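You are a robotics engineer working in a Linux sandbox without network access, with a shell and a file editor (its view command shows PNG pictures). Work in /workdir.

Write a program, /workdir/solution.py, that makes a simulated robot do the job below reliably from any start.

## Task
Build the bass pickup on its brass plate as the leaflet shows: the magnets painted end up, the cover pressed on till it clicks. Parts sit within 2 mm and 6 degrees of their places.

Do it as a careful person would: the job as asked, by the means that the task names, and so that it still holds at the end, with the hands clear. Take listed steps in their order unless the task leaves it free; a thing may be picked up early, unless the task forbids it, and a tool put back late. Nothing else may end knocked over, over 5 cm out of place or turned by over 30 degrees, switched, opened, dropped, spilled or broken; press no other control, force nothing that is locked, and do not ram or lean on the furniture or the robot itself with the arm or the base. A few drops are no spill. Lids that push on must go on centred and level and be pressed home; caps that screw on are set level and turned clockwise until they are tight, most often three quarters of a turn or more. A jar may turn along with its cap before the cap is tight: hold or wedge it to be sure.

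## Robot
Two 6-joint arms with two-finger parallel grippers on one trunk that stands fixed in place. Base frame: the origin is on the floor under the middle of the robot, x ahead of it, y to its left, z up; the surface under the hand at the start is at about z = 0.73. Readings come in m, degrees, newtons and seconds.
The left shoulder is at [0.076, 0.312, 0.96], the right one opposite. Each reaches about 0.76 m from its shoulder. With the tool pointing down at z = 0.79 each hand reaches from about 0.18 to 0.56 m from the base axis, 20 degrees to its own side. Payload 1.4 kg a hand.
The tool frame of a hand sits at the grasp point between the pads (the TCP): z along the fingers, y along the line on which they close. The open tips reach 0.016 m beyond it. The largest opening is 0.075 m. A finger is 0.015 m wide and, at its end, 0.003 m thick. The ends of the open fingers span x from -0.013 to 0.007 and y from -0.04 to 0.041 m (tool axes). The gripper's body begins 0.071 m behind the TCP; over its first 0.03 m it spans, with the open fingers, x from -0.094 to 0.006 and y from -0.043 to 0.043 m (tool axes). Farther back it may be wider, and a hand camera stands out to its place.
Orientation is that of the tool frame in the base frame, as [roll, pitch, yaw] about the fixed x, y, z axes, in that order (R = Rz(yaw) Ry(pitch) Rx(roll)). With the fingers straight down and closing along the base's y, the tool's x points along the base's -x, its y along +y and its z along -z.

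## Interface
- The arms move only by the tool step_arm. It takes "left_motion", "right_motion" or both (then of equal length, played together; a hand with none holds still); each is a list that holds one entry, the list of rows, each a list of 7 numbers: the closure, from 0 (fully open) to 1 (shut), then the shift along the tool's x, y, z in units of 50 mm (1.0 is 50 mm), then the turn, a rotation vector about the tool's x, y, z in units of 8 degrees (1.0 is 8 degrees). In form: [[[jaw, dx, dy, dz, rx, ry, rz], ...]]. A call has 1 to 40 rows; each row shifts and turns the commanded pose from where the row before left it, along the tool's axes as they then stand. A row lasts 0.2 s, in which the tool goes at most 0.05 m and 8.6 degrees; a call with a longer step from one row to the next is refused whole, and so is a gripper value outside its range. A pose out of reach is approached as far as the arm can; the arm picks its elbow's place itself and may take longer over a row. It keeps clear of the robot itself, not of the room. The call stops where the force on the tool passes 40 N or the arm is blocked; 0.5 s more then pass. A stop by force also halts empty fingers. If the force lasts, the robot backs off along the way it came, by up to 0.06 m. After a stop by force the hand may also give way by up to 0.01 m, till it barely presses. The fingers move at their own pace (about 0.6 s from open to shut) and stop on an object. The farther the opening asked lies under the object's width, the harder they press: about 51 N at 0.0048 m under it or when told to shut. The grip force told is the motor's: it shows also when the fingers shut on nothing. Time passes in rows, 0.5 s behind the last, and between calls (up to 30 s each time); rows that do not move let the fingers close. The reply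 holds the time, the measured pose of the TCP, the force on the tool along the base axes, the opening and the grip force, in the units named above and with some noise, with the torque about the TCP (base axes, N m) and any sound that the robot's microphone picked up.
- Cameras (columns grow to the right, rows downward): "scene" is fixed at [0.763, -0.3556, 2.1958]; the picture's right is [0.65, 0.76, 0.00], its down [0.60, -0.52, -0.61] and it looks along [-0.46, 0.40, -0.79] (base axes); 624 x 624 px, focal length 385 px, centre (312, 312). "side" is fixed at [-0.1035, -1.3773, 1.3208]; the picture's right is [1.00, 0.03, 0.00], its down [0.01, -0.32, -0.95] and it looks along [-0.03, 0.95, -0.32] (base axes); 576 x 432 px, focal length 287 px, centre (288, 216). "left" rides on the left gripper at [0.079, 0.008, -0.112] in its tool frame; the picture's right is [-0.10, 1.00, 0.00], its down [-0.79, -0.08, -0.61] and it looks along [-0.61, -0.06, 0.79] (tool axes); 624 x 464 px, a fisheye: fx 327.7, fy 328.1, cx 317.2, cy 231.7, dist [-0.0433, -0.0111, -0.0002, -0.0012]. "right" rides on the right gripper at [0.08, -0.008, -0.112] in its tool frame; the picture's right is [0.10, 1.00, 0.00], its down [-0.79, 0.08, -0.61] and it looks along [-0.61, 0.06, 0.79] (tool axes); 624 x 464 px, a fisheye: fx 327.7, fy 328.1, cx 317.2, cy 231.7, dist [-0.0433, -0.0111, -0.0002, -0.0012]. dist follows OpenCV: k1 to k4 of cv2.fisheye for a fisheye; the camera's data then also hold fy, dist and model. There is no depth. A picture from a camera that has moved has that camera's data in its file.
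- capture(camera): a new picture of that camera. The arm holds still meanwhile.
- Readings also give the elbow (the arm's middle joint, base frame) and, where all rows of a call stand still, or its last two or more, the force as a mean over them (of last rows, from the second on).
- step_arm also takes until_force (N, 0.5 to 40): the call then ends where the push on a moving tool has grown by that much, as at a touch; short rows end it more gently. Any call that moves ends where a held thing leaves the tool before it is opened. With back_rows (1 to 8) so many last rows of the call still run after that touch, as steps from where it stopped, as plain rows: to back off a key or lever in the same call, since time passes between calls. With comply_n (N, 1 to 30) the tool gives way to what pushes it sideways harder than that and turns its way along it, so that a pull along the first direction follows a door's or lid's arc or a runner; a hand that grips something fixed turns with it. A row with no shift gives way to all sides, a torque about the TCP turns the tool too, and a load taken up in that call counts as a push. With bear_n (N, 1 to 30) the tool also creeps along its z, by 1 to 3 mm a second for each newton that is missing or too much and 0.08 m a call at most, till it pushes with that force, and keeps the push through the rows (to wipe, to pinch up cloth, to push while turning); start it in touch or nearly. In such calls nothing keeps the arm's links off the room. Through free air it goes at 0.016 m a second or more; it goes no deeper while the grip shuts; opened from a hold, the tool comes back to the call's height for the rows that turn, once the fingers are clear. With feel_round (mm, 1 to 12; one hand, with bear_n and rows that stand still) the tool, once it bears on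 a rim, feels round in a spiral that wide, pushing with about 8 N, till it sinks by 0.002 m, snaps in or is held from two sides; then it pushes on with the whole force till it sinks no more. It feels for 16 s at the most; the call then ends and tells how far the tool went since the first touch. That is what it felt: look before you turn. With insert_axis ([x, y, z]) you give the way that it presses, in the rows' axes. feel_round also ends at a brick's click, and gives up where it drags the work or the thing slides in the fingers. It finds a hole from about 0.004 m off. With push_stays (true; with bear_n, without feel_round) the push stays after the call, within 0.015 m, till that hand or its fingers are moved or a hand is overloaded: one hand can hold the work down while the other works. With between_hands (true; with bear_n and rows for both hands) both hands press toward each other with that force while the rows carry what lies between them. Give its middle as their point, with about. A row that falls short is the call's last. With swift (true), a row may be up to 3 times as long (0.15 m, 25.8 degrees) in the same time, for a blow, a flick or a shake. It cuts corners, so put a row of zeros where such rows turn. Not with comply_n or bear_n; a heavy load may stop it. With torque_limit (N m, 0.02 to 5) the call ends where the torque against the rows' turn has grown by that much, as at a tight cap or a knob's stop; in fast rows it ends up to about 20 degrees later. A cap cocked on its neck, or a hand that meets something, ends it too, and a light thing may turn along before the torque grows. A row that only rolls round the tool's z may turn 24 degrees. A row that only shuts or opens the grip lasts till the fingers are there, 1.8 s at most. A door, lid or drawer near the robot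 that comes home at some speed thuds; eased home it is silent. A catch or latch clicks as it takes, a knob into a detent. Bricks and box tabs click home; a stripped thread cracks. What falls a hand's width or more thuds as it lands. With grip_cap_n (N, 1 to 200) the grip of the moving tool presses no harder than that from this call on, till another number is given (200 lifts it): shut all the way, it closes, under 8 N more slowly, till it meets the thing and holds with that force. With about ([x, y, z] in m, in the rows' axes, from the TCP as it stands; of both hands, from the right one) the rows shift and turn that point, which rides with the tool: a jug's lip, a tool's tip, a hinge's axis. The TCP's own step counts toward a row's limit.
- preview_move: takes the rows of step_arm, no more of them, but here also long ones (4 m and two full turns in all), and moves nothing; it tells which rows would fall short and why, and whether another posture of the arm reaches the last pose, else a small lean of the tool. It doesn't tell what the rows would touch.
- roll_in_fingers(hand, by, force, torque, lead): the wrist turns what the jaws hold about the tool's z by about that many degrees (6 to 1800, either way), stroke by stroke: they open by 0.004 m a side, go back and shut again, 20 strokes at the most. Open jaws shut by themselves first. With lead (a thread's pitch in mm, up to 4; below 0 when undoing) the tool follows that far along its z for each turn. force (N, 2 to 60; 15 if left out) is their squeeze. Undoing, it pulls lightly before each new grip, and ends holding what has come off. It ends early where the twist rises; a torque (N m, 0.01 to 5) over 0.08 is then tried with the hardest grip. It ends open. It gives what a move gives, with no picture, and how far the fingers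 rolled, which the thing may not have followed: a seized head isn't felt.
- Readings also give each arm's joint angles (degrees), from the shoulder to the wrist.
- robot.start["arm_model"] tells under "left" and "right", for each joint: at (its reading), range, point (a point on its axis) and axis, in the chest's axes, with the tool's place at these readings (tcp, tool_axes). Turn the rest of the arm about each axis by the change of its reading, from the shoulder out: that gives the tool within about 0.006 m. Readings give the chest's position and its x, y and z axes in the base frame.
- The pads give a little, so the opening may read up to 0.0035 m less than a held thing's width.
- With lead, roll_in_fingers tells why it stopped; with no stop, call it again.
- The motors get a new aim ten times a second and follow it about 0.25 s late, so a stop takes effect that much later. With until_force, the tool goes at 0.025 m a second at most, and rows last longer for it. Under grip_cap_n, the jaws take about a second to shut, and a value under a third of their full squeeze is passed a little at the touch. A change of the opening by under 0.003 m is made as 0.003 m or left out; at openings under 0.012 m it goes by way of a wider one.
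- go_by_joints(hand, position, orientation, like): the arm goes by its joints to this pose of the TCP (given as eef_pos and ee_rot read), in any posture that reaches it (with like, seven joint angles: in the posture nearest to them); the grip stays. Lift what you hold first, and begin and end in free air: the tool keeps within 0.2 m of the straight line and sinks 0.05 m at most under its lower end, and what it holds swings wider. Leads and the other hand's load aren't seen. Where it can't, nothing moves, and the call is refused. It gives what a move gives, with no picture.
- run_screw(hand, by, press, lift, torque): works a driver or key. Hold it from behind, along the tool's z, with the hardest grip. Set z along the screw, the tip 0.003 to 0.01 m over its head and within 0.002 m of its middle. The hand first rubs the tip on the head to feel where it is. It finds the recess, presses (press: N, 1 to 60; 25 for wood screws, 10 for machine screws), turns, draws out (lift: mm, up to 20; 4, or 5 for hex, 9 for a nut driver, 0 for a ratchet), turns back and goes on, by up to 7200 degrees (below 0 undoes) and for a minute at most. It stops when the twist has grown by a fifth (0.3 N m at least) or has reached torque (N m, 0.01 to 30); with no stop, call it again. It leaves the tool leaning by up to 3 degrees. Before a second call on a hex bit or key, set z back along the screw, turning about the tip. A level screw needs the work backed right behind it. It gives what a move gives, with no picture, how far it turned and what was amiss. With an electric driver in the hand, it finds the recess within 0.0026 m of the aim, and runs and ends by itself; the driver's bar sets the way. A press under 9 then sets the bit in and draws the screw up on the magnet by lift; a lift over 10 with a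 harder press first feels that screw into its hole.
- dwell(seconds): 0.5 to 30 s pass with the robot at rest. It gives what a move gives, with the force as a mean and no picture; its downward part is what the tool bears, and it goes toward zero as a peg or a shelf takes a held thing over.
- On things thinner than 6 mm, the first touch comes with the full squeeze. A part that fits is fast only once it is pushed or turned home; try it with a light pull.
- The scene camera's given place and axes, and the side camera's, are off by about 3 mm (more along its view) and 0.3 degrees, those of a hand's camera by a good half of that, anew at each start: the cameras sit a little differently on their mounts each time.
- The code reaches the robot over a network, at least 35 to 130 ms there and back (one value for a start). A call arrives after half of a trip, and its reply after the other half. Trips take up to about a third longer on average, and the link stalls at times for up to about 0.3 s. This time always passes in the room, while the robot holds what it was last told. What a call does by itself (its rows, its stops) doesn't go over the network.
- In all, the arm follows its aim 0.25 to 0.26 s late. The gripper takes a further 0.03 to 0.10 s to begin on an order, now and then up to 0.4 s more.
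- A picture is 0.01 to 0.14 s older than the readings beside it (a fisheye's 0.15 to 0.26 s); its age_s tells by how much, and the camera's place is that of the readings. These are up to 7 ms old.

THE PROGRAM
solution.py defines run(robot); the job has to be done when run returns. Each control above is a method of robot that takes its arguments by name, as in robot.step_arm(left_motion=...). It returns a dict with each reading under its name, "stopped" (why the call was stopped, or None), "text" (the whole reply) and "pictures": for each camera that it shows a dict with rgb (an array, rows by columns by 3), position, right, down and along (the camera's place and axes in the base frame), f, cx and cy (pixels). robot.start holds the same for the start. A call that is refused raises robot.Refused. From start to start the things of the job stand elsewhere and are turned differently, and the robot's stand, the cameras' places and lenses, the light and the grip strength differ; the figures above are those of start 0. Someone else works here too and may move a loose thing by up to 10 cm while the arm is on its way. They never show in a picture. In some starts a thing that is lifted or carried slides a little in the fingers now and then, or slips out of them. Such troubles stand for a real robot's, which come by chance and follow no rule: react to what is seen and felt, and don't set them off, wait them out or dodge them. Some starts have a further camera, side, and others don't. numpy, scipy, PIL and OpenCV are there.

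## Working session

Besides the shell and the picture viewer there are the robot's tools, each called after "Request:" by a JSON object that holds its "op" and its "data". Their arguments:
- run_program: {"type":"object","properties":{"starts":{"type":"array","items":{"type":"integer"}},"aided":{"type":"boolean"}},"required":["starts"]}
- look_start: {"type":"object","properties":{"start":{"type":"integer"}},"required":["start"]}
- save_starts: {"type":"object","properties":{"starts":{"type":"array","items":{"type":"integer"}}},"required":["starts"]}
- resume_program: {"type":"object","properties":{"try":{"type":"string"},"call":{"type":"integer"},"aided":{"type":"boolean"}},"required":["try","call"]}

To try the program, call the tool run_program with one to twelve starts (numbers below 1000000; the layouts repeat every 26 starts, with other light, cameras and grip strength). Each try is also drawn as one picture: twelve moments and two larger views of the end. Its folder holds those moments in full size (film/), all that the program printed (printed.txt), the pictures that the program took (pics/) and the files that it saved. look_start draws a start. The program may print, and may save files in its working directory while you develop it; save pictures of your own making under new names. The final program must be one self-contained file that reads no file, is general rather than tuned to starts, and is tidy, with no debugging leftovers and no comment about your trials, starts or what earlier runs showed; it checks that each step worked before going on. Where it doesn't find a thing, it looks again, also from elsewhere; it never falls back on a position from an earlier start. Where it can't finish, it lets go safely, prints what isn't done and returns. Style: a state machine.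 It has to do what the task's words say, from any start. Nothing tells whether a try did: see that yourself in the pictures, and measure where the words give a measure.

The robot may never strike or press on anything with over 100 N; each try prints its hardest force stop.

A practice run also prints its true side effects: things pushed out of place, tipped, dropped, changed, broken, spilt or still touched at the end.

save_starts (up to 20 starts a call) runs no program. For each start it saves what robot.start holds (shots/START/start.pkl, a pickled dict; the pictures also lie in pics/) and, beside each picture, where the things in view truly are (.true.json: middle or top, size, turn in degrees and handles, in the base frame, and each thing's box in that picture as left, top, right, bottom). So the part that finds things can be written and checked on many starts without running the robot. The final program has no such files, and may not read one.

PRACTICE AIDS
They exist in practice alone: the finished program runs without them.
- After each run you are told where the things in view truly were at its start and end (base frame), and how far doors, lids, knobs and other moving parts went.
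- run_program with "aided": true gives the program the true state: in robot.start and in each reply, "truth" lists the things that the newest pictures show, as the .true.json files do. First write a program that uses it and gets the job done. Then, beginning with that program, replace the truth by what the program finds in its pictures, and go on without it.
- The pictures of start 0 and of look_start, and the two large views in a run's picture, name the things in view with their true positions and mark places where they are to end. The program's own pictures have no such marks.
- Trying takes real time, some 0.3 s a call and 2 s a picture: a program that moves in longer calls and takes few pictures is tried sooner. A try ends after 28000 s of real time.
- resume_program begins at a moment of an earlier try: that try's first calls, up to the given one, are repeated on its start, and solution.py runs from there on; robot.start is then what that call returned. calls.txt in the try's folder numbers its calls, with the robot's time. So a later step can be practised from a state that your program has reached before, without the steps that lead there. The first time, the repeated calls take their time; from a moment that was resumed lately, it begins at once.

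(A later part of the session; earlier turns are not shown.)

```bash
cd /workdir; cat src/g_job.py
```

```text
CARRY_HEIGHT = 32.0
SQUEEZES = {"coil": 20, "cover": 22, "red": 40, "blue": 40}
PRESS_FORCES = {"coil": (7,), "cover": (12, 20, 28, 36), "red": (3,), "blue": (3,)}
STIR_FORCES = (0.5, 0.9, 1.4)
NUDGE_GAINS = (1.0, 1.8)  # newtons for each millimetre off the middle
OVERVIEWS = [(430, 110, 940, 15), (400, 40, 960, 25), (440, 200, 950, 10), (380, 150, 980, 30)]
SEARCH_POINTS = [(0, -190), (90, -170), (-90, -170), (90, 0), (90, 150), (-90, 150), (-90, 0), (0, 130), (0, 0),
                 (0, -290), (0, 270), (-170, -200), (-170, 0), (-170, 200), (130, -280), (130, 260)]
PATIENCE = 8


def is_on_pins(beside, above):
    """Whether a held coil, this far from its seat, has the pins' tips in its holes."""
    return beside < 2.5 and above < 4.75 or beside < 1.1 and above < 5.5


def between_pads(in_hand, hold):
    """The nearest pose of a part in the hand that the flat pads allow."""
    across = in_hand[:3, :3] @ hold[:3, 1]
    squared = displaced(in_hand, np.r_[0, 0, 0, np.degrees(np.cross(across, Y))])
    squared[1, 3] = 0
    return squared


class Job:
    """The state machine. Each state is a method that returns the next state; a Setback leads to recover."""

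    def __init__(self, robot):
        self.robot = robot
        self.arms = [Arm(robot, side) for side in ("right", "left")]
        self.bench = Bench()
        self.planner = Planner(self.arms, self.bench)
        self.working = self.move = self.proud = self.trouble = None
        self.board_known = self.clicked = False
        self.setbacks = self.most_seated = 0
        self.inspections_left = 3
        self.eyes = {}

    def run(self):
        state = self.get_ready
        while state:
            state = self.step(state)

    def step(self, state):
        try:
            return state()
        except (Setback, self.robot.Refused, ValueError, cv2.error) as trouble:
            print(f"Setback: {trouble}.")
            self.trouble = trouble
            self.setbacks += 1
            if state == self.finish:
                return self.report
            return self.recover if self.setbacks <= PATIENCE else self.finish

    # Moves that several states share.

    def use(self, arm):
        if self.working not in (None, arm):
            self.park(self.working)
        self.working = arm

    @staticmethod
    def rise(arm, height=CARRY_HEIGHT):
        """Lifts the hand and its load to this height, drawing in where straight up is out of reach."""
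        for _ in range(3):
            points = hand_points(arm.pose, arm.opening)
            if arm.load:
                points = np.vstack([points, place(arm.pose @ arm.load_in_hand, arm.load.outline)])
            lift = height - points[:, 2].min()
            if lift < 4:
                return
            up, outward = Z if arm.load else way_out(arm.pose), arm.outward_at(arm.pose)
            poses = [frame((lift + 3) * (up + slant * outward)) @ arm.pose for slant in (0, -0.4, 0.4, -1)]
            arm.go(next((pose for pose in poses if arm.slack(pose) > 0), poses[0]), pace=10)

    def park(self, arm):
        self.rise(arm, 40)
        arm.swing_to(frame((280, arm.flank * 340, 890), hand_axes(0, -10)), self.bench.leaflet)
        self.working = None

    def travel(self, arm, pose):
        self.use(arm)
        self.rise(arm)
        arm.swing_to(arm.reading_for(pose), self.bench.leaflet)

    def look(self, arm, at_pickup=False):
        """Looks, and checks that the load is still held and the board in its place."""
        for _ in range(2):
            view = self.bench.look(arm)
            if arm.load and not arm.grips(arm.load):
                raise Setback(f"the {arm.load.kind} part slipped out")
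            if view.located or not (at_pickup or view.misses_board):
                return view
        self.board_known = False
        raise Setback("the board isn't where it was")

    def look_from(self, arm, pose):
        self.travel(arm, pose)
        arm.set_opening(FULL_OPENING)
        return self.look(arm)

    def rehearse(self, arm, pose, at_pickup=True):
        """Descends to a pose in free air and looks, to learn what the next descent has to allow for."""
        arm.descend(pose, 10)
        view = self.look(arm, at_pickup)
        arm.note_lead()
        return view

    def touch(self, at_pickup):
        """Puts the shut fingertips on the part, and gives the tool's pose there."""
        arm, part, hold = self.move.arm, self.move.part, self.move.hold
        self.travel(arm, raised(part.pose @ hold, 30))
        arm.set_opening(0, grip_cap_n=10)
        self.look(arm, at_pickup)
        self.rehearse(arm, raised(part.pose @ hold, 10), at_pickup)
        arm.descend(part.pose @ hold, 14)
        return part.pose @ hold

    def held_at(self, height, lean=(0, 0, 0), shift=(0, 0, 0)):
        """The tool's pose with the load this high above its goal, tipped about the middle of its foot, and shifted."""
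        move = self.move
        goal = move.part.spun(raised(self.bench.pose_of(move.goal), height), move.spin)
        foot = goal[:3, 3] - move.part.size[2] * Z
        return frame(shift) @ turned_about(goal @ inv(move.arm.load_in_hand), foot, from_rotvec(lean))

    def load_offset(self):
        self.look(self.move.arm, at_pickup=True)
        return self.bench.offset(self.move.part, self.move.goal)

    # The states.

    def get_ready(self):
        for arm in self.arms:
            arm.swing_to(frame((280, arm.flank * 340, 890), hand_axes(0, -10)))
        for arm in self.arms:
            if not arm.calibrate_camera():
                arm.swing_to(frame((380, arm.flank * 240, 900), hand_axes(0, 0)))
                arm.calibrate_camera()
        return self.find_kit

    def find_kit(self):
        """Finds the board with each hand's camera, and whatever else shows from there."""
        bench, world, leaflet = self.bench, None, np.inf
        loads = [arm.load for arm in self.arms]
        bench.parts = [part for part in bench.parts if part.seat or part.kind in MAGNETS or part in loads]
        for arm in sorted(self.arms, key=lambda arm: bool(arm.load)):
            self.use(arm)
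            for x, y, z, pitch in OVERVIEWS:
                arm.swing_to(frame((x, arm.flank * y, z), hand_axes(0, pitch)))
                view = View(arm.picture(), arm.reading @ arm.mount)
                view.hide_gripper(arm.reading, arm.opening)
                if arm.load:
                    view.cover_up(view.blind, place(arm.reading @ arm.load_in_hand, arm.load.outline), 4)
                fit = find_board(view)
                if fit:
                    break
            else:
                raise Setback("the kit's board doesn't show")
            world = flat(*fit.pose[:2, 3], BOARD_TOP_IN_BASE, yaw_of(fit.pose)) if world is None else world
            view.pose = inv(fit.pose) @ view.pose
            arm.start_afresh(world)
            arm.saw_itself_at(view.pose @ inv(arm.mount), 1.0)
            bench.search(view)
            bench.leaflet = leaflet = min(leaflet, leaflet_foot(view, bench.mask(view)) or np.inf)
        self.board_known = True
        return self.choose

    def survey(self):
        """Looks for missing parts, first where one was last seen, and each time from elsewhere."""
        last = self.bench.last_loss
        points = SEARCH_POINTS if last is None else [last] + sorted(SEARCH_POINTS, key=lambda p: norm(p - last))
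        for x, y in points:
            point, eyes, patches = np.array([x, y, 10.0]), self.eyes.setdefault((x, y), []), []
            for _ in range(4):
                arm, pose = self.planner.viewpoint(point, 80, shunned=eyes)
                if not arm:
                    break
                view = self.look_from(arm, pose)
                eyes.append(view.pose[:3, 3])
                if view.located:
                    self.bench.search(view)
                    patches += self.bench.search_for_strays(view, patches)
                if not self.bench.missing():
                    self.eyes = {}
                    return self.choose
                if patches:
                    point = patches[-1].point
                elif view.located or len(eyes) > 1:
                    break
        self.setbacks += 2
        raise Setback("not found: " + ", ".join(self.bench.missing()))

    def choose(self):
        """Picks the next step of the leaflet."""
        free = self.bench.free_seats()
        if len(SEATS) - len(free) > self.most_seated:
            self.most_seated, self.setbacks, self.planner.failures = len(SEATS) - len(free), 0, []
        if self.clicked or self.setbacks > PATIENCE:
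            return self.finish
        if not self.board_known:
            return self.find_kit
        if self.working and self.working.load:
            return self.place_anew
        if self.proud or not free:
            return self.press
        if self.bench.missing():
            return self.survey
        if free[0].kind == "cover" and self.inspections_left:
            return self.inspect
        self.move = self.planner.plan_for(free[0])
        if not self.move:
            for part in [part for part in self.bench.parts if part.kind == free[0].kind and not part.seat]:
                self.bench.forget(part)
            raise Setback(f"no way to take the {free[0].kind} part")
        return self.drag if self.move.goal is None else self.approach

    def drag(self):
        """Draws a part along under the fingertips, after which it has to be found again."""
        arm, part, way = self.move.arm, self.move.part, self.move.way
        tool = self.touch(at_pickup=False)
        self.bench.forget(part)
        self.planner.failures.append(self.move)
        self.setbacks += 1
        arm.aim_at(arm.aim_for(tool, -2 * Z), arm.aim_for(frame(way) @ tool, way / norm(way) - 2 * Z), pace=3)
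        self.rise(arm)
        return self.choose

    def approach(self):
        """Comes down over the part, and plans anew if it doesn't lie as expected."""
        move = self.move
        arm, part, planned = move.arm, move.part, move.part.pose
        self.travel(arm, raised(part.pose @ move.pick, HOVER))
        arm.set_opening(move.opening)
        for close in (False, True):
            view = self.rehearse(arm, self.over_part(), at_pickup=False) if close else self.look(arm)
            if part.round and view.located:
                self.bench.confirm_standing(view, part)
            change = difference(part.pose, planned)
            hemmed_in = self.bench.gap_to(hand_points(part.pose @ move.pick, move.opening), but=part) < -0.5
            if part not in self.bench.parts or norm(change[:3]) > 6 or norm(change[3:]) > 6 or hemmed_in:
                self.setbacks += 0.5
                self.bench.search(view)
                return self.choose
        return self.surround

    def over_part(self):
        """The pose over the pick at which the fingers are just clear of the part and its neighbours."""
        pick = self.move.part.pose @ self.move.pick
        lift = depth_of(self.move.hold) + 6
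        while lift < HOVER - 15 and self.bench.gap_to(hand_points(withdrawn(pick, lift), self.move.opening)) < 5:
            lift += 2
        return withdrawn(pick, lift)

    def surround(self):
        """Brings the open fingers down on either side of the part."""
        move = self.move
        arm, part = move.arm, move.part
        for _ in range(4):
            pick = withdrawn(part.pose @ move.pick, 1.2)
            arm.descend(pick, (self.over_part() - pick)[2, 3] + 2)
            self.look(arm)
            miss = difference(arm.pose @ frame(GRIP_POINT), part.pose @ move.pick @ frame(GRIP_POINT))
            if part not in self.bench.parts or norm(miss[:2]) > 7:
                break
            if norm(miss[:2]) < 2.0 and miss[2] < 4.5:
                return self.grasp
            self.rehearse(arm, self.over_part(), at_pickup=False)
        raise Setback(f"the {part.kind} part isn't between the fingers")

    def grasp(self):
        """Shuts the fingers. The arm settles as they move, so the grip is measured and, if need be, made again."""
        move = self.move
        arm, part, depth = move.arm, move.part, depth_of(move.hold)
        leeway = 0.65 if self.planner.beside_a_coil(part, move.goal) else 1.5 if part.toppled else 2.8
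        for attempt in range(9):
            least = max(depth - leeway, LEAST_GRIP + 0.25) if attempt < 3 or part.toppled else LEAST_GRIP
            arm.set_opening(0, grip_cap_n=SQUEEZES[part.kind])
            view = self.bench.look(arm)
            in_hand = between_pads(inv(arm.pose) @ part.pose, move.hold)
            excess = depth_of(inv(in_hand)) - depth
            gripped = part in self.bench.parts and arm.grips(part)
            if gripped and least - depth < excess < leeway:
                arm.load, arm.load_in_hand = part, in_hand
                self.bench.follow_load(arm, view)
                arm.go(raised(arm.pose, 14), pace=3)
                return self.carry
            lead = (place(arm.aim, GRIP_POINT) - place(arm.reading, GRIP_POINT))[2]
            lift = 0.8 * excess if lead * excess > 0 else 1.3 * excess - np.clip(lead, -4, 4)
            arm.set_opening(move.opening)
            if not gripped or abs(excess) > 8:
                break
            arm.aim_at(frame(lift * way_out(part.pose @ move.pick)) @ arm.aim, pace=3)
        if part.kind != "coil":
            self.bench.forget(part)
        raise Setback(f"the grip on the {part.kind} part is amiss")

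    def carry(self):
        move = self.move
        self.rise(move.arm)
        self.look(move.arm)
        self.travel(move.arm, self.held_at(CARRY_HEIGHT))
        self.look(move.arm, at_pickup=move.to_seat)
        if not move.to_seat:
            return self.set_down
        return self.set_on_pins if move.part.kind == "coil" else self.slip_in

    def set_down(self):
        arm = self.move.arm
        self.setbacks += 0.5
        self.rehearse(arm, self.held_at(8), at_pickup=False)
        arm.descend(self.held_at(-2), 20)
        return self.release

    def set_on_pins(self):
        """Lowers a coil onto its pins. While it rests on their tops it is stirred, each time a little wider."""
        move = self.move
        arm, entry = move.arm, PIN_TOP - PLATE_TOP
        aside = -4 * np.sign(move.goal.on_plate[0, 3]) * self.planner.beside_a_coil(move.part, move.goal)
        for _ in range(4):
            self.rehearse(arm, self.held_at(entry + 3, shift=-aside * X))
            arm.descend(self.held_at(entry - 2.5), 5.5, aside)
            beside, above = self.load_offset()
            for force in STIR_FORCES:
                if beside < 4 and not is_on_pins(beside, above):
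                    pushes = [force * turn(Z, angle) @ X for angle in range(0, 361, 45)] + [0]
                    arm.aim_at(*[arm.aim_for(self.held_at(entry - 1), push - 0.4 * Z) for push in pushes], pace=5)
                    beside, above = self.load_offset()
            if is_on_pins(beside, above):
                return self.release
        raise Setback("a coil doesn't go onto its pins")

    def slip_in(self):
        """Dips a tipped magnet's or the cover's low edge in, draws it to its stop, rights it and lowers it.

        Where it catches on the way down, it is nudged toward the middle of its seat.
        """
        move = self.move
        arm, part, lean, way, entry = move.arm, move.part, move.lean, move.way, SIZES["coil"][2]
        backs, dip, enough = ((2.5, 4, 1.5, 3, 2.5), 1.5, 10.5) if part.round else ((5, 6, 4, 6, 5), 0, 4.0)
        for back in backs:
            self.rehearse(arm, self.held_at(entry + 5.5 - dip, lean, -back * way))
            arm.descend(self.held_at(entry - dip, lean, -back * way), 10)
            lowest = self.held_at(self.planner.drop(move, inv(arm.load_in_hand)))
            home = arm.aim_for(lowest, -0.6 * Z)
            arm.aim_at(arm.aim_for(self.held_at(entry - dip, lean, -back * way), -1.2 * Z),
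                       arm.aim_for(self.held_at(entry - dip, lean), 2 * way - 1.2 * Z),
                       arm.aim_for(self.held_at(entry - 2), 2 * way - 1.5 * Z), home, pace=2.5)
            beside, above = self.load_offset()
            for gain in NUDGE_GAINS:
                if beside < 4.5 and enough < above < entry - 0.7:
                    nudge = np.clip(gain * (self.bench.pose_of(move.goal) - part.pose)[:3, 3], -2.5, 2.5) * (1, 1, 0)
                    arm.aim_at(arm.aim_for(lowest, nudge - 0.6 * Z), raised(home, -3), pace=2)
                    beside, above = self.load_offset()
            if beside < 4.5 and above < enough:
                return self.release
            arm.go(raised(arm.pose, 16), pace=4)
        raise Setback(f"the {part.kind} part doesn't go into its seat")

    def release(self):
        move = self.move
        arm, part = move.arm, move.part
        arm.set_opening(move.release)
        arm.load = None
        part.pose, part.seen_from = self.bench.pose_of(move.goal).copy(), np.inf
        if move.to_seat and part.kind == "cover":
            part.seat = move.goal
        if part.toppled:
            self.bench.forget(part)
        arm.go(raised(arm.pose, 24), pace=5)
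        view = self.look(arm)
        if move.to_seat and not part.seat:
            self.judge(view, part, move.goal)
        return self.choose

    def judge(self, view, part, seat):
        """Takes a coil or magnet as seated, or as needing a press, if this view shows it at its seat."""
        if part.kind in MAGNETS and view.located:
            self.bench.confirm_inserted(view, part, seat)
        if part not in self.bench.parts:
            raise Setback(f"the {part.kind} part doesn't show at its place")
        beside, above = self.bench.offset(part, seat)
        if part.kind == "coil" and (beside > 2.0 or above > 7.0):
            raise Setback("a coil is off its pins")
        if above > (1.4 if part.kind == "coil" else 2.2):
            self.proud = (part, seat)
        else:
            part.seat = seat
            part.level(self.bench.pose_of(seat)[2, 3])

    def inspect(self):
        """Checks from the side that every magnet is down in its hole, before the cover hides them."""
        self.inspections_left -= 1
        arm, pose = self.planner.viewpoint(np.array([0, 0, 18.0]), 60, (20, 10, 30, 0))
        if arm:
            view = self.look_from(arm, pose)
            for magnet in [part for part in self.bench.parts if part.kind in MAGNETS]:
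                seat, magnet.seat = magnet.seat, None
                self.judge(view, magnet, seat)
                if self.proud:
                    return self.choose
        self.inspections_left = 0
        return self.choose

    def press(self):
        """Presses a part that stands proud, or else the cover, with the shut fingertips: harder until it clicks.

        A cover that doesn't click may lie askew, so it is taken off and put on anew.
        """
        part, seat = self.proud or (self.bench.taker_of(SEATS[-1]), SEATS[-1])
        self.move = self.planner.plan_touch(part)[1]
        if not self.move:
            raise Setback(f"no way to press the {part.kind} part")
        arm, tool = self.move.arm, self.touch(at_pickup=True)
        resting, arm.heard_click = arm.aim, False
        try:
            for aim in [arm.aim_for(tool, -force * Z) for force in PRESS_FORCES[part.kind]]:
                if not arm.heard_click:
                    arm.aim_at(aim, aim, aim, pace=8)
        finally:
            self.clicked = part.kind == "cover" and arm.heard_click
            if part.kind == "cover" and not self.clicked:
                part.seat, part.pose = None, raised(part.pose, 2)
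        arm.aim_at(resting, raised(resting, 34), pace=8)
        if part.kind == "cover":
            if not self.clicked:
                raise Setback("the cover hasn't clicked")
            return self.choose
        arm.set_opening(60)
        self.proud = None
        self.judge(self.look(arm), part, seat)
        if self.proud:
            self.proud = None
            raise Setback(f"the {part.kind} part isn't home")
        return self.choose

    def recover(self):
        """Gets clear after a setback, and notes the posture that failed."""
        arm = self.working
        if self.move and self.move not in self.planner.failures:
            self.planner.failures.append(self.move)
        if arm and arm.load and not arm.grips(arm.load):
            self.bench.forget(arm.load)
            self.bench.last_loss, arm.load = arm.pose[:2, 3], None
        if arm and (self.board_known or self.bench.parts):
            self.rise(arm)
        return self.choose

    def place_anew(self):
        """Takes a part that is still in the hand on to its goal or, after repeated failures, to a free spot."""
        move = self.move
        self.look(move.arm)
        move.hold = inv(move.arm.load_in_hand)
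        spots = list(self.planner.free_spots(move.part))
        for goal in [move.goal, *spots] if self.setbacks < 3 else [*spots, move.goal]:
            self.move = Move(move.arm, move.part, goal, move.pitch, move.hold)
            if self.planner.plan_placing(self.move) < np.inf:
                return self.carry
        return self.finish

    def finish(self):
        """Puts down what is still held, and takes the hands away."""
        arm = self.working
        if arm and arm.load:
            outline = place(arm.pose @ arm.load_in_hand, arm.load.outline)
            arm.go(raised(arm.pose, -self.bench.gap_to(outline, but=arm.load)), pace=3)
            arm.set_opening(arm.opening + 10)
            arm.load = None
        if arm:
            self.park(arm)
        return self.report

    def report(self):
        free = [seat.kind for seat in self.bench.free_seats()]
        undone = [f"{free.count(kind)} of {WANTED[kind]} {kind} parts not in place" for kind in dict.fromkeys(free)]
        if self.clicked:
            print("The pickup is built, and its cover has clicked.")
        else:
            print(f"Not done: {'; '.join(undone) or 'the cover is on but not pressed home'} ({self.trouble}).")


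def run(robot):
    Job(robot).run()
```

Request:
{"op": "run_program", "data": {"starts": [154,155,190,191,192,193,194,195,196,197,198,199]}}

```text
start 154: the program ran to its end; ended at 599 s after 392 calls; force stops 0; side effects: none; picture: runs/038_start154/film.png
truly, at the start (base frame, m): wound coil middle [0.588, 0.099, 0.746], turned -156.0 degrees; wound coil middle [0.519, -0.096, 0.746], turned -140.0 degrees; blue pole magnet middle [0.524, 0.197, 0.748], turned -90.0 degrees; red pole magnet middle [0.524, 0.229, 0.749], turned -90.0 degrees; red pole magnet middle [0.476, 0.165, 0.749], turned -90.0 degrees; blue pole magnet middle [0.476, 0.229, 0.748], turned -90.0 degrees; blue pole magnet middle [0.524, 0.165, 0.748], turned -90.0 degrees; red pole magnet middle [0.524, 0.133, 0.749], turned -90.0 degrees; red pole magnet middle [0.476, 0.197, 0.749], turned -90.0 degrees; blue pole magnet middle [0.476, 0.133, 0.748], turned -90.0 degrees; black pickup cover middle [0.419, -0.114, 0.747], turned 3.0 degrees; pickup kit board middle [0.5, 0.05, 0.738], turned -90.0 degrees; brass pickup plate middle [0.5, 0.05, 0.743], turned -90.0 degrees
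truly, at the end (base frame, m): wound coil middle [0.511, 0.051, 0.749], turned 90.0 degrees; wound coil middle [0.489, 0.051, 0.749], turned -90.0 degrees; blue pole magnet middle [0.489, 0.079, 0.751], turned 116.0 degrees; red pole magnet middle [0.489, 0.06, 0.752], turned -107.0 degrees; red pole magnet middle [0.511, 0.041, 0.752], turned 50.0 degrees; blue pole magnet middle [0.511, 0.08, 0.751], turned -109.0 degrees; blue pole magnet middle [0.49, 0.022, 0.751], turned 117.0 degrees; red pole magnet middle [0.489, 0.041, 0.752], turned -109.0 degrees; red pole magnet middle [0.511, 0.06, 0.752], turned 117.0 degrees; blue pole magnet middle [0.511, 0.023, 0.751], turned -89.0 degrees; black pickup cover middle [0.5, 0.051, 0.75], turned 90.0 degrees; orange pick tin middle [0.45, -0.41, 0.552], turned -95.0 degrees; yellow band t-shirt middle [0.605, 0.514, 0.765], its own corners (two of the hem, then the upper outer ends) [[0.601, 0.433, 0.732], [0.582, 0.509, 0.731], [0.703, 0.53, 0.731], [0.532, 0.453, 0.733]], the middle of its top edge [0.658, 0.606, 0.732], 17% lying open; pickup kit board middle [0.5, 0.051, 0.738], turned -90.0 degrees; brass pickup plate middle [0.5, 0.051, 0.743], turned -89.0 degrees; orange cloth middle [0.669, -0.364, 0.749], its own corners [[0.575, -0.398, 0.731], [0.646, -0.443, 0.731], [0.696, -0.329, 0.753], [0.62, -0.337, 0.731]], 22% lying open
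The pickup is built, and its cover has clicked.

start 155: the program ran to its end; ended at 587 s after 399 calls; force stops 0; side effects: none; picture: runs/038_start155/film.png
truly, at the start (base frame, m): wound coil middle [0.594, -0.033, 0.746], turned -52.0 degrees; wound coil middle [0.51, -0.135, 0.746], turned -95.0 degrees; blue pole magnet middle [0.524, 0.147, 0.748], turned -90.0 degrees; red pole magnet middle [0.524, 0.179, 0.749], turned -90.0 degrees; red pole magnet middle [0.476, 0.115, 0.749], turned -90.0 degrees; blue pole magnet middle [0.476, 0.179, 0.748], turned -90.0 degrees; blue pole magnet middle [0.524, 0.115, 0.748], turned -90.0 degrees; red pole magnet middle [0.476, 0.147, 0.749], turned -90.0 degrees; black pickup cover middle [0.414, -0.175, 0.747], turned -58.0 degrees; pickup kit board middle [0.5, 0.0, 0.738], turned -90.0 degrees; brass pickup plate middle [0.5, 0.0, 0.743], turned -90.0 degrees; yellow band t-shirt middle [0.605, 0.464, 0.765], its own corners (two of the hem, then the upper outer ends) [[0.6, 0.383, 0.732], [0.582, 0.459, 0.731], [0.703, 0.48, 0.731], [0.532, 0.403, 0.733]], the middle of its top edge [0.658, 0.556, 0.732], 17% lying open
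truly, at the end (base frame, m): wound coil middle [0.511, 0.004, 0.749], turned -90.0 degrees; wound coil middle [0.489, 0.004, 0.749], turned -90.0 degrees; blue pole magnet middle [0.489, 0.033, 0.751], turned 116.0 degrees; red pole magnet middle [0.489, 0.014, 0.752], turned -86.0 degrees; red pole magnet middle [0.511, -0.005, 0.752], turned -87.0 degrees; blue pole magnet middle [0.511, 0.033, 0.751], turned 116.0 degrees; blue pole magnet middle [0.489, -0.024, 0.751], turned -84.0 degrees; red pole magnet middle [0.489, -0.005, 0.752], turned -88.0 degrees; red pole magnet middle [0.511, 0.014, 0.752], turned -88.0 degrees; blue pole magnet middle [0.511, -0.024, 0.751], turned -88.0 degrees; black pickup cover middle [0.5, 0.004, 0.75], turned 90.0 degrees; yellow band t-shirt middle [0.605, 0.464, 0.765], its own corners (two of the hem, then the upper outer ends) [[0.6, 0.383, 0.732], [0.582, 0.459, 0.731], [0.703, 0.48, 0.731], [0.532, 0.403, 0.733]], the middle of its top edge [0.658, 0.556, 0.732], 17% lying open; orange pick tin middle [0.45, -0.46, 0.552], turned -95.0 degrees; orange cloth middle [0.669, -0.414, 0.749], its own corners [[0.575, -0.448, 0.731], [0.646, -0.493, 0.731], [0.696, -0.379, 0.753], [0.62, -0.387, 0.731]], 22% lying open; pickup kit board middle [0.5, 0.004, 0.738], turned -90.0 degrees; order board middle [0.495, -0.46, 0.539], turned -90.0 degrees
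The pickup is built, and its cover has clicked.

start 190: the program ran to its end; ended at 635 s after 394 calls; force stops 0; side effects: none; picture: runs/038_start190/film.png
truly, at the start (base frame, m): wound coil middle [0.585, -0.218, 0.746], turned 69.0 degrees; wound coil middle [0.51, -0.185, 0.746], turned -95.0 degrees; blue pole magnet middle [0.524, 0.097, 0.748], turned -90.0 degrees; red pole magnet middle [0.524, 0.129, 0.749], turned -90.0 degrees; red pole magnet middle [0.476, 0.065, 0.749], turned -90.0 degrees; blue pole magnet middle [0.476, 0.129, 0.748], turned -90.0 degrees; red pole magnet middle [0.476, 0.097, 0.749], turned -90.0 degrees; blue pole magnet middle [0.476, 0.033, 0.748], turned -90.0 degrees; black pickup cover middle [0.398, -0.262, 0.744], turned 71.0 degrees; brass pickup plate middle [0.5, -0.05, 0.743], turned -90.0 degrees; pickup kit board middle [0.5, -0.05, 0.738], turned -90.0 degrees; yellow band t-shirt middle [0.605, 0.414, 0.765], its own corners (two of the hem, then the upper outer ends) [[0.6, 0.333, 0.732], [0.582, 0.409, 0.731], [0.703, 0.43, 0.731], [0.532, 0.353, 0.733]], the middle of its top edge [0.658, 0.506, 0.732], 17% lying open
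truly, at the end (base frame, m): wound coil middle [0.511, -0.05, 0.749], turned 90.0 degrees; wound coil middle [0.488, -0.049, 0.749], turned -90.0 degrees; blue pole magnet middle [0.488, -0.021, 0.751], turned -89.0 degrees; red pole magnet middle [0.488, -0.04, 0.752], turned 30.0 degrees; red pole magnet middle [0.511, -0.059, 0.752], turned -91.0 degrees; blue pole magnet middle [0.511, -0.021, 0.751], turned -85.0 degrees; blue pole magnet middle [0.488, -0.078, 0.751], turned -108.0 degrees; red pole magnet middle [0.488, -0.059, 0.752], turned 29.0 degrees; red pole magnet middle [0.511, -0.04, 0.752], turned -90.0 degrees; blue pole magnet middle [0.511, -0.078, 0.751], turned -89.0 degrees; black pickup cover middle [0.499, -0.05, 0.75], turned -90.0 degrees; yellow band t-shirt middle [0.605, 0.414, 0.765], its own corners (two of the hem, then the upper outer ends) [[0.6, 0.333, 0.732], [0.582, 0.409, 0.731], [0.703, 0.43, 0.731], [0.532, 0.353, 0.733]], the middle of its top edge [0.658, 0.506, 0.732], 17% lying open; brass pickup plate middle [0.499, -0.05, 0.743], turned -90.0 degrees; pickup kit board middle [0.499, -0.05, 0.738], turned -90.0 degrees; orange cloth middle [0.669, -0.464, 0.749], its own corners [[0.575, -0.498, 0.731], [0.646, -0.543, 0.731], [0.696, -0.429, 0.753], [0.62, -0.437, 0.731]], 22% lying open; order board middle [0.495, -0.51, 0.539], turned -90.0 degrees
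The pickup is built, and its cover has clicked.

start 191: the program ran to its end; ended at 605 s after 390 calls; force stops 0; side effects: none; picture: runs/038_start191/film.png
truly, at the start (base frame, m): wound coil middle [0.586, -0.285, 0.746], turned -61.0 degrees; wound coil middle [0.51, -0.235, 0.746], turned -95.0 degrees; blue pole magnet middle [0.524, 0.047, 0.748], turned -90.0 degrees; red pole magnet middle [0.524, 0.079, 0.749], turned -90.0 degrees; red pole magnet middle [0.476, 0.015, 0.749], turned -90.0 degrees; blue pole magnet middle [0.476, 0.079, 0.748], turned -90.0 degrees; blue pole magnet middle [0.524, 0.015, 0.748], turned -90.0 degrees; red pole magnet middle [0.524, -0.017, 0.749], turned -90.0 degrees; red pole magnet middle [0.476, 0.047, 0.749], turned -90.0 degrees; blue pole magnet middle [0.476, -0.017, 0.748], turned -90.0 degrees; black pickup cover middle [0.448, -0.235, 0.747], turned -87.0 degrees; brass pickup plate middle [0.5, -0.1, 0.743], turned -90.0 degrees; pickup kit board middle [0.5, -0.1, 0.738], turned -90.0 degrees; yellow band t-shirt middle [0.605, 0.364, 0.765], its own corners (two of the hem, then the upper outer ends) [[0.6, 0.283, 0.732], [0.582, 0.359, 0.731], [0.703, 0.38, 0.731], [0.532, 0.303, 0.733]], the middle of its top edge [0.658, 0.456, 0.732], 17% lying open
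truly, at the end (base frame, m): wound coil middle [0.51, -0.101, 0.749], turned 90.0 degrees; wound coil middle [0.488, -0.102, 0.749], turned -90.0 degrees; blue pole magnet middle [0.488, -0.074, 0.751], turned -90.0 degrees; red pole magnet middle [0.488, -0.092, 0.752], turned -87.0 degrees; red pole magnet middle [0.51, -0.111, 0.752], turned -110.0 degrees; blue pole magnet middle [0.511, -0.073, 0.751], turned -115.0 degrees; blue pole magnet middle [0.488, -0.13, 0.751], turned -89.0 degrees; red pole magnet middle [0.488, -0.111, 0.752], turned -84.0 degrees; red pole magnet middle [0.51, -0.092, 0.752], turned -114.0 degrees; blue pole magnet middle [0.51, -0.13, 0.751], turned 48.0 degrees; black pickup cover middle [0.499, -0.102, 0.75], turned -90.0 degrees; yellow band t-shirt middle [0.605, 0.364, 0.765], its own corners (two of the hem, then the upper outer ends) [[0.6, 0.283, 0.732], [0.582, 0.359, 0.731], [0.703, 0.38, 0.731], [0.532, 0.303, 0.733]], the middle of its top edge [0.658, 0.456, 0.732], 17% lying open; brass pickup plate middle [0.499, -0.102, 0.743], turned -90.0 degrees; pickup kit board middle [0.499, -0.101, 0.738], turned -90.0 degrees; orange cloth middle [0.669, -0.514, 0.749], its own corners [[0.575, -0.548, 0.731], [0.646, -0.593, 0.731], [0.696, -0.479, 0.753], [0.619, -0.487, 0.731]], 22% lying open
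The pickup is built, and its cover has clicked.

start 192: the program ran to its end; ended at 672 s after 421 calls; force stops 0; side effects: none; picture: runs/038_start192/film.png
truly, at the start (base frame, m): wound coil middle [0.569, -0.282, 0.746], turned -20.0 degrees; wound coil middle [0.448, -0.323, 0.741], turned -3.0 degrees; blue pole magnet middle [0.524, 0.047, 0.748], turned -90.0 degrees; red pole magnet middle [0.524, 0.079, 0.749], turned -90.0 degrees; red pole magnet middle [0.476, 0.015, 0.749], turned -90.0 degrees; blue pole magnet middle [0.476, 0.079, 0.748], turned -90.0 degrees; blue pole magnet middle [0.524, 0.015, 0.748], turned -90.0 degrees; red pole magnet middle [0.524, -0.017, 0.749], turned -90.0 degrees; red pole magnet middle [0.476, 0.047, 0.749], turned -90.0 degrees; blue pole magnet middle [0.476, -0.017, 0.748], turned -90.0 degrees; black pickup cover middle [0.448, -0.235, 0.747], turned -87.0 degrees; brass pickup plate middle [0.5, -0.1, 0.743], turned -90.0 degrees; pickup kit board middle [0.5, -0.1, 0.738], turned -90.0 degrees; yellow band t-shirt middle [0.605, 0.364, 0.765], its own corners (two of the hem, then the upper outer ends) [[0.6, 0.283, 0.732], [0.582, 0.359, 0.731], [0.703, 0.38, 0.731], [0.532, 0.303, 0.733]], the middle of its top edge [0.658, 0.456, 0.732], 17% lying open
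truly, at the end (base frame, m): wound coil middle [0.51, -0.097, 0.749], turned 90.0 degrees; wound coil middle [0.488, -0.097, 0.749], turned 90.0 degrees; blue pole magnet middle [0.488, -0.069, 0.751], turned -110.0 degrees; red pole magnet middle [0.488, -0.088, 0.752], turned -112.0 degrees; red pole magnet middle [0.51, -0.106, 0.752], turned -91.0 degrees; blue pole magnet middle [0.51, -0.068, 0.751], turned -115.0 degrees; blue pole magnet middle [0.488, -0.126, 0.751], turned -89.0 degrees; red pole magnet middle [0.487, -0.107, 0.752], turned -94.0 degrees; red pole magnet middle [0.51, -0.087, 0.752], turned -110.0 degrees; blue pole magnet middle [0.51, -0.125, 0.751], turned 47.0 degrees; black pickup cover middle [0.499, -0.097, 0.75], turned -90.0 degrees; yellow band t-shirt middle [0.605, 0.364, 0.765], its own corners (two of the hem, then the upper outer ends) [[0.6, 0.283, 0.732], [0.582, 0.359, 0.731], [0.703, 0.38, 0.731], [0.532, 0.303, 0.733]], the middle of its top edge [0.658, 0.456, 0.732], 17% lying open; brass pickup plate middle [0.499, -0.097, 0.743], turned -90.0 degrees; pickup kit board middle [0.499, -0.097, 0.738], turned -90.0 degrees; orange cloth middle [0.669, -0.514, 0.749], its own corners [[0.575, -0.548, 0.731], [0.646, -0.593, 0.731], [0.696, -0.479, 0.753], [0.619, -0.487, 0.731]], 22% lying open
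Setback: the grip on the coil part is amiss.
The pickup is built, and its cover has clicked.

start 193: the program ran to its end; ended at 682 s after 444 calls; force stops 0; side effects: none; picture: runs/038_start193/film.png
truly, at the start (base frame, m): wound coil middle [0.449, 0.131, 0.744], turned -108.0 degrees; wound coil middle [0.588, -0.166, 0.746], turned 70.0 degrees; red pole magnet middle [0.526, 0.147, 0.749], turned -90.0 degrees; black pickup cover middle [0.482, -0.197, 0.747], turned 105.0 degrees; brass pickup plate middle [0.55, 0.0, 0.743], turned -90.0 degrees; pickup kit board middle [0.55, 0.0, 0.738], turned -90.0 degrees
truly, at the end (base frame, m): wound coil middle [0.537, 0.002, 0.749], turned -90.0 degrees; wound coil middle [0.56, 0.002, 0.749], turned 90.0 degrees; blue pole magnet middle [0.537, 0.031, 0.751], turned -107.0 degrees; red pole magnet middle [0.537, 0.012, 0.752], turned -109.0 degrees; red pole magnet middle [0.559, -0.007, 0.752], turned -95.0 degrees; blue pole magnet middle [0.56, 0.031, 0.751], turned -92.0 degrees; blue pole magnet middle [0.538, -0.026, 0.751], turned -91.0 degrees; red pole magnet middle [0.537, -0.007, 0.752], turned -92.0 degrees; red pole magnet middle [0.56, 0.012, 0.752], turned -90.0 degrees; blue pole magnet middle [0.56, -0.026, 0.751], turned -92.0 degrees; black pickup cover middle [0.548, 0.002, 0.75], turned -90.0 degrees; yellow band t-shirt middle [0.655, 0.464, 0.765], its own corners (two of the hem, then the upper outer ends) [[0.65, 0.383, 0.732], [0.632, 0.459, 0.731], [0.753, 0.48, 0.731], [0.582, 0.403, 0.733]], the middle of its top edge [0.708, 0.556, 0.732], 17% lying open; pickup kit board middle [0.548, 0.002, 0.738], turned -90.0 degrees
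Setback: stopped in row 10 (left hand): the arm was blocked (hand on something outside); the commanded pose is now the measured one.
The pickup is built, and its cover has clicked.

start 194: the program ran to its end; ended at 591 s after 390 calls; force stops 0; side effects: none; picture: runs/038_start194/film.png
truly, at the start (base frame, m): wound coil middle [0.56, 0.084, 0.746], turned -84.0 degrees; wound coil middle [0.531, -0.07, 0.746], turned -156.0 degrees; blue pole magnet middle [0.524, 0.197, 0.748], turned -90.0 degrees; red pole magnet middle [0.524, 0.229, 0.749], turned -90.0 degrees; red pole magnet middle [0.476, 0.165, 0.749], turned -90.0 degrees; blue pole magnet middle [0.476, 0.229, 0.748], turned -90.0 degrees; blue pole magnet middle [0.524, 0.165, 0.748], turned -90.0 degrees; red pole magnet middle [0.524, 0.133, 0.749], turned -90.0 degrees; red pole magnet middle [0.476, 0.197, 0.749], turned -90.0 degrees; blue pole magnet middle [0.476, 0.133, 0.748], turned -90.0 degrees; black pickup cover middle [0.448, -0.085, 0.747], turned -87.0 degrees; pickup kit board middle [0.5, 0.05, 0.738], turned -90.0 degrees; brass pickup plate middle [0.5, 0.05, 0.743], turned -90.0 degrees
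truly, at the end (base frame, m): wound coil middle [0.489, 0.051, 0.749], turned -90.0 degrees; wound coil middle [0.511, 0.051, 0.749], turned -89.0 degrees; blue pole magnet middle [0.489, 0.079, 0.751], turned 111.0 degrees; red pole magnet middle [0.489, 0.06, 0.752], turned -108.0 degrees; red pole magnet middle [0.511, 0.041, 0.752], turned -90.0 degrees; blue pole magnet middle [0.511, 0.079, 0.751], turned -110.0 degrees; blue pole magnet middle [0.489, 0.022, 0.751], turned 111.0 degrees; red pole magnet middle [0.489, 0.041, 0.752], turned -107.0 degrees; red pole magnet middle [0.511, 0.06, 0.752], turned 111.0 degrees; blue pole magnet middle [0.511, 0.022, 0.751], turned -90.0 degrees; black pickup cover middle [0.5, 0.051, 0.75], turned -89.0 degrees; pickup kit board middle [0.5, 0.051, 0.738], turned -90.0 degrees; orange pick tin middle [0.45, -0.41, 0.552], turned -95.0 degrees; yellow band t-shirt middle [0.605, 0.514, 0.765], its own corners (two of the hem, then the upper outer ends) [[0.601, 0.433, 0.732], [0.582, 0.509, 0.731], [0.703, 0.53, 0.731], [0.532, 0.453, 0.733]], the middle of its top edge [0.658, 0.606, 0.732], 17% lying open; brass pickup plate middle [0.5, 0.051, 0.743], turned -90.0 degrees; orange cloth middle [0.669, -0.364, 0.749], its own corners [[0.575, -0.398, 0.731], [0.646, -0.443, 0.731], [0.696, -0.329, 0.753], [0.62, -0.337, 0.731]], 22% lying open
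The pickup is built, and its cover has clicked.

start 195: the program ran to its end; ended at 589 s after 381 calls; force stops 0; side effects: none; picture: runs/038_start195/film.png
truly, at the start (base frame, m): wound coil middle [0.583, -0.145, 0.746], turned -98.0 degrees; wound coil middle [0.426, -0.234, 0.746], turned 104.0 degrees; blue pole magnet middle [0.524, 0.047, 0.748], turned -90.0 degrees; red pole magnet middle [0.524, 0.079, 0.749], turned -90.0 degrees; red pole magnet middle [0.476, 0.015, 0.749], turned -90.0 degrees; blue pole magnet middle [0.476, 0.079, 0.748], turned -90.0 degrees; blue pole magnet middle [0.524, 0.015, 0.748], turned -90.0 degrees; red pole magnet middle [0.524, -0.017, 0.749], turned -90.0 degrees; red pole magnet middle [0.476, 0.047, 0.749], turned -90.0 degrees; blue pole magnet middle [0.476, -0.017, 0.748], turned -90.0 degrees; black pickup cover middle [0.449, -0.334, 0.743], turned 168.0 degrees; brass pickup plate middle [0.5, -0.1, 0.743], turned -90.0 degrees; pickup kit board middle [0.5, -0.1, 0.738], turned -90.0 degrees; yellow band t-shirt middle [0.605, 0.364, 0.765], its own corners (two of the hem, then the upper outer ends) [[0.6, 0.283, 0.732], [0.582, 0.359, 0.731], [0.703, 0.38, 0.731], [0.532, 0.303, 0.733]], the middle of its top edge [0.658, 0.456, 0.732], 17% lying open
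truly, at the end (base frame, m): wound coil middle [0.51, -0.099, 0.749], turned -90.0 degrees; wound coil middle [0.488, -0.099, 0.749], turned -90.0 degrees; blue pole magnet middle [0.488, -0.071, 0.751], turned -106.0 degrees; red pole magnet middle [0.488, -0.09, 0.752], turned -112.0 degrees; red pole magnet middle [0.51, -0.109, 0.752], turned -91.0 degrees; blue pole magnet middle [0.51, -0.071, 0.751], turned -103.0 degrees; blue pole magnet middle [0.488, -0.128, 0.751], turned -87.0 degrees; red pole magnet middle [0.488, -0.109, 0.752], turned -90.0 degrees; red pole magnet middle [0.51, -0.09, 0.752], turned -91.0 degrees; blue pole magnet middle [0.51, -0.128, 0.751], turned -91.0 degrees; black pickup cover middle [0.499, -0.099, 0.75], turned 90.0 degrees; yellow band t-shirt middle [0.605, 0.364, 0.765], its own corners (two of the hem, then the upper outer ends) [[0.6, 0.283, 0.732], [0.582, 0.359, 0.731], [0.703, 0.38, 0.731], [0.532, 0.303, 0.733]], the middle of its top edge [0.658, 0.456, 0.732], 17% lying open; brass pickup plate middle [0.499, -0.099, 0.743], turned -90.0 degrees; pickup kit board middle [0.499, -0.1, 0.738], turned -90.0 degrees; orange cloth middle [0.669, -0.514, 0.749], its own corners [[0.575, -0.548, 0.731], [0.646, -0.593, 0.731], [0.696, -0.479, 0.753], [0.619, -0.487, 0.731]], 22% lying open
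The pickup is built, and its cover has clicked.

start 196: the program ran to its end; ended at 652 s after 423 calls; force stops 0; side effects: none; picture: runs/038_start196/film.png
truly, at the start (base frame, m): wound coil middle [0.659, -0.155, 0.744], turned 27.0 degrees; wound coil middle [0.408, -0.086, 0.737], turned 74.0 degrees; blue pole magnet middle [0.574, 0.197, 0.748], turned -90.0 degrees; red pole magnet middle [0.574, 0.229, 0.749], turned -90.0 degrees; red pole magnet middle [0.526, 0.165, 0.749], turned -90.0 degrees; blue pole magnet middle [0.526, 0.229, 0.748], turned -90.0 degrees; blue pole magnet middle [0.574, 0.165, 0.748], turned -90.0 degrees; red pole magnet middle [0.574, 0.133, 0.749], turned -90.0 degrees; red pole magnet middle [0.526, 0.197, 0.749], turned -90.0 degrees; blue pole magnet middle [0.526, 0.133, 0.748], turned -90.0 degrees; black pickup cover middle [0.552, -0.183, 0.743], turned -9.0 degrees; pickup kit board middle [0.55, 0.05, 0.738], turned -90.0 degrees; brass pickup plate middle [0.55, 0.05, 0.743], turned -90.0 degrees
truly, at the end (base frame, m): wound coil middle [0.537, 0.052, 0.749], turned -90.0 degrees; wound coil middle [0.559, 0.052, 0.749], turned 90.0 degrees; red pole magnet middle [0.537, 0.062, 0.752], turned -109.0 degrees; red pole magnet middle [0.559, 0.042, 0.752], turned -93.0 degrees; blue pole magnet middle [0.537, 0.024, 0.751], turned -107.0 degrees; red pole magnet middle [0.537, 0.042, 0.752], turned 27.0 degrees; red pole magnet middle [0.559, 0.062, 0.752], turned -87.0 degrees; blue pole magnet middle [0.559, 0.024, 0.751], turned -89.0 degrees; black pickup cover middle [0.548, 0.052, 0.75], turned 89.0 degrees; pickup kit board middle [0.548, 0.052, 0.738], turned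 -90.0 degrees; brass pickup plate middle [0.548, 0.052, 0.743], turned -90.0 degrees; yellow band t-shirt middle [0.655, 0.514, 0.765], its own corners (two of the hem, then the upper outer ends) [[0.651, 0.433, 0.732], [0.632, 0.509, 0.731], [0.753, 0.53, 0.731], [0.582, 0.453, 0.733]], the middle of its top edge [0.708, 0.606, 0.732], 17% lying open
The pickup is built, and its cover has clicked.

start 197: the program ran to its end; ended at 569 s after 379 calls; force stops 0; side effects: none; picture: runs/038_start197/film.png
truly, at the start (base frame, m): wound coil middle [0.462, 0.134, 0.746], turned 3.0 degrees; wound coil middle [0.56, -0.135, 0.746], turned -95.0 degrees; blue pole magnet middle [0.574, 0.147, 0.748], turned -90.0 degrees; red pole magnet middle [0.574, 0.179, 0.749], turned -90.0 degrees; red pole magnet middle [0.526, 0.115, 0.749], turned -90.0 degrees; blue pole magnet middle [0.526, 0.179, 0.748], turned -90.0 degrees; blue pole magnet middle [0.574, 0.115, 0.748], turned -90.0 degrees; red pole magnet middle [0.574, 0.083, 0.749], turned -90.0 degrees; red pole magnet middle [0.526, 0.147, 0.749], turned -90.0 degrees; blue pole magnet middle [0.526, 0.083, 0.748], turned -90.0 degrees; black pickup cover middle [0.472, -0.177, 0.747], turned -134.0 degrees; pickup kit board middle [0.55, 0.0, 0.738], turned -90.0 degrees; brass pickup plate middle [0.55, 0.0, 0.743], turned -90.0 degrees
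truly, at the end (base frame, m): wound coil middle [0.537, 0.002, 0.749], turned -90.0 degrees; wound coil middle [0.559, 0.002, 0.749], turned -90.0 degrees; blue pole magnet middle [0.537, 0.031, 0.751], turned -111.0 degrees; red pole magnet middle [0.537, 0.012, 0.752], turned -106.0 degrees; red pole magnet middle [0.559, -0.008, 0.752], turned -90.0 degrees; blue pole magnet middle [0.559, 0.031, 0.751], turned -90.0 degrees; blue pole magnet middle [0.537, -0.027, 0.751], turned -92.0 degrees; red pole magnet middle [0.537, -0.007, 0.752], turned -87.0 degrees; red pole magnet middle [0.559, 0.011, 0.752], turned -98.0 degrees; blue pole magnet middle [0.559, -0.026, 0.751], turned -91.0 degrees; black pickup cover middle [0.548, 0.002, 0.75], turned -91.0 degrees; yellow band t-shirt middle [0.655, 0.464, 0.765], its own corners (two of the hem, then the upper outer ends) [[0.65, 0.383, 0.732], [0.632, 0.459, 0.731], [0.753, 0.48, 0.731], [0.582, 0.403, 0.733]], the middle of its top edge [0.708, 0.556, 0.732], 17% lying open; orange pick tin middle [0.5, -0.46, 0.552], turned -95.0 degrees; pickup kit board middle [0.548, 0.002, 0.738], turned -90.0 degrees
Setback: stopped in row 9 (left hand): the arm was blocked (hand on something outside); the commanded pose is now the measured one.
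The pickup is built, and its cover has clicked.

start 198: the program ran to its end; ended at 899 s after 575 calls; force stops 0; side effects: none; picture: runs/038_start198/film.png
truly, at the start (base frame, m): wound coil middle [0.642, 0.195, 0.746], turned 88.0 degrees; wound coil middle [0.597, -0.221, 0.743], turned 17.0 degrees; red pole magnet middle [0.574, 0.179, 0.749], turned -90.0 degrees; blue pole magnet middle [0.526, 0.179, 0.748], turned -90.0 degrees; red pole magnet middle [0.574, 0.083, 0.749], turned -90.0 degrees; blue pole magnet middle [0.526, 0.083, 0.748], turned -90.0 degrees; black pickup cover middle [0.468, -0.15, 0.747], turned 96.0 degrees; brass pickup plate middle [0.55, 0.0, 0.743], turned -90.0 degrees; pickup kit board middle [0.55, 0.0, 0.738], turned -90.0 degrees; yellow band t-shirt middle [0.655, 0.464, 0.765], its own corners (two of the hem, then the upper outer ends) [[0.65, 0.383, 0.732], [0.632, 0.459, 0.731], [0.753, 0.48, 0.731], [0.582, 0.403, 0.733]], the middle of its top edge [0.708, 0.556, 0.732], 17% lying open
truly, at the end (base frame, m): wound coil middle [0.56, 0.003, 0.749], turned 90.0 degrees; wound coil middle [0.538, 0.003, 0.749], turned 90.0 degrees; red pole magnet middle [0.538, 0.012, 0.752], turned -101.0 degrees; red pole magnet middle [0.56, -0.007, 0.752], turned -80.0 degrees; blue pole magnet middle [0.538, -0.026, 0.751], turned -92.0 degrees; red pole magnet middle [0.538, -0.007, 0.752], turned -93.0 degrees; red pole magnet middle [0.56, 0.012, 0.752], turned -91.0 degrees; blue pole magnet middle [0.56, -0.026, 0.751], turned -92.0 degrees; black pickup cover middle [0.549, 0.003, 0.75], turned 90.0 degrees; yellow band t-shirt middle [0.655, 0.464, 0.765], its own corners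 (two of the hem, then the upper outer ends) [[0.65, 0.383, 0.732], [0.632, 0.459, 0.731], [0.753, 0.48, 0.731], [0.582, 0.403, 0.733]], the middle of its top edge [0.708, 0.556, 0.732], 17% lying open; orange pick tin middle [0.5, -0.46, 0.552], turned -95.0 degrees; pickup kit board middle [0.549, 0.003, 0.738], turned -90.0 degrees
Setback: stopped in row 10 (left hand): the arm was blocked (hand on something outside); the commanded pose is now the measured one.
Setback: stopped in row 9 (right hand): the arm was blocked (hand on something outside); the commanded pose is now the measured one.
Setback: stopped in row 11 (left hand): the arm was blocked (hand on something outside); the commanded pose is now the measured one.
Setback: stopped in row 10 (right hand): the arm was blocked (hand on something outside); the commanded pose is now the measured one.
Setback: stopped in row 9 (left hand): the arm was blocked (hand on something outside); the commanded pose is now the measured one.
The pickup is built, and its cover has clicked.

start 199: the program ran to its end; ended at 737 s after 469 calls; force stops 0; side effects: none; picture: runs/038_start199/film.png
truly, at the start (base frame, m): wound coil middle [0.655, 0.057, 0.744], turned -52.0 degrees; wound coil middle [0.522, -0.127, 0.746], turned 141.0 degrees; blue pole magnet middle [0.574, 0.147, 0.748], turned -90.0 degrees; red pole magnet middle [0.574, 0.179, 0.749], turned -90.0 degrees; red pole magnet middle [0.526, 0.115, 0.749], turned -90.0 degrees; blue pole magnet middle [0.526, 0.179, 0.748], turned -90.0 degrees; blue pole magnet middle [0.574, 0.115, 0.748], turned -90.0 degrees; red pole magnet middle [0.574, 0.083, 0.749], turned -90.0 degrees; red pole magnet middle [0.526, 0.147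, 0.749], turned -90.0 degrees; blue pole magnet middle [0.526, 0.083, 0.748], turned -90.0 degrees; black pickup cover middle [0.562, -0.233, 0.744], turned -22.0 degrees; pickup kit board middle [0.55, 0.0, 0.738], turned -90.0 degrees; brass pickup plate middle [0.55, 0.0, 0.743], turned -90.0 degrees
truly, at the end (base frame, m): wound coil middle [0.56, 0.001, 0.749], turned -90.0 degrees; wound coil middle [0.538, 0.001, 0.749], turned 90.0 degrees; blue pole magnet middle [0.538, 0.029, 0.751], turned -80.0 degrees; red pole magnet middle [0.538, 0.011, 0.752], turned -95.0 degrees; red pole magnet middle [0.56, -0.008, 0.752], turned -91.0 degrees; blue pole magnet middle [0.56, 0.03, 0.751], turned -89.0 degrees; blue pole magnet middle [0.538, -0.027, 0.751], turned -94.0 degrees; red pole magnet middle [0.538, -0.008, 0.752], turned -92.0 degrees; red pole magnet middle [0.56, 0.011, 0.752], turned -90.0 degrees; blue pole magnet middle [0.56, -0.027, 0.751], turned -78.0 degrees; black pickup cover middle [0.549, 0.001, 0.75], turned 90.0 degrees; yellow band t-shirt middle [0.655, 0.464, 0.765], its own corners (two of the hem, then the upper outer ends) [[0.65, 0.383, 0.732], [0.632, 0.459, 0.731], [0.753, 0.48, 0.731], [0.582, 0.403, 0.733]], the middle of its top edge [0.708, 0.556, 0.732], 17% lying open
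Setback: stopped in row 25 (right hand): the held thing left the tool; the commanded pose is now the measured one.
Setback: stopped in row 11 (right hand): the held thing left the tool; the commanded pose is now the measured one.
Setback: stopped in row 10 (right hand): the arm was blocked (hand on something outside); the commanded pose is now the measured one.
The pickup is built, and its cover has clicked.
```

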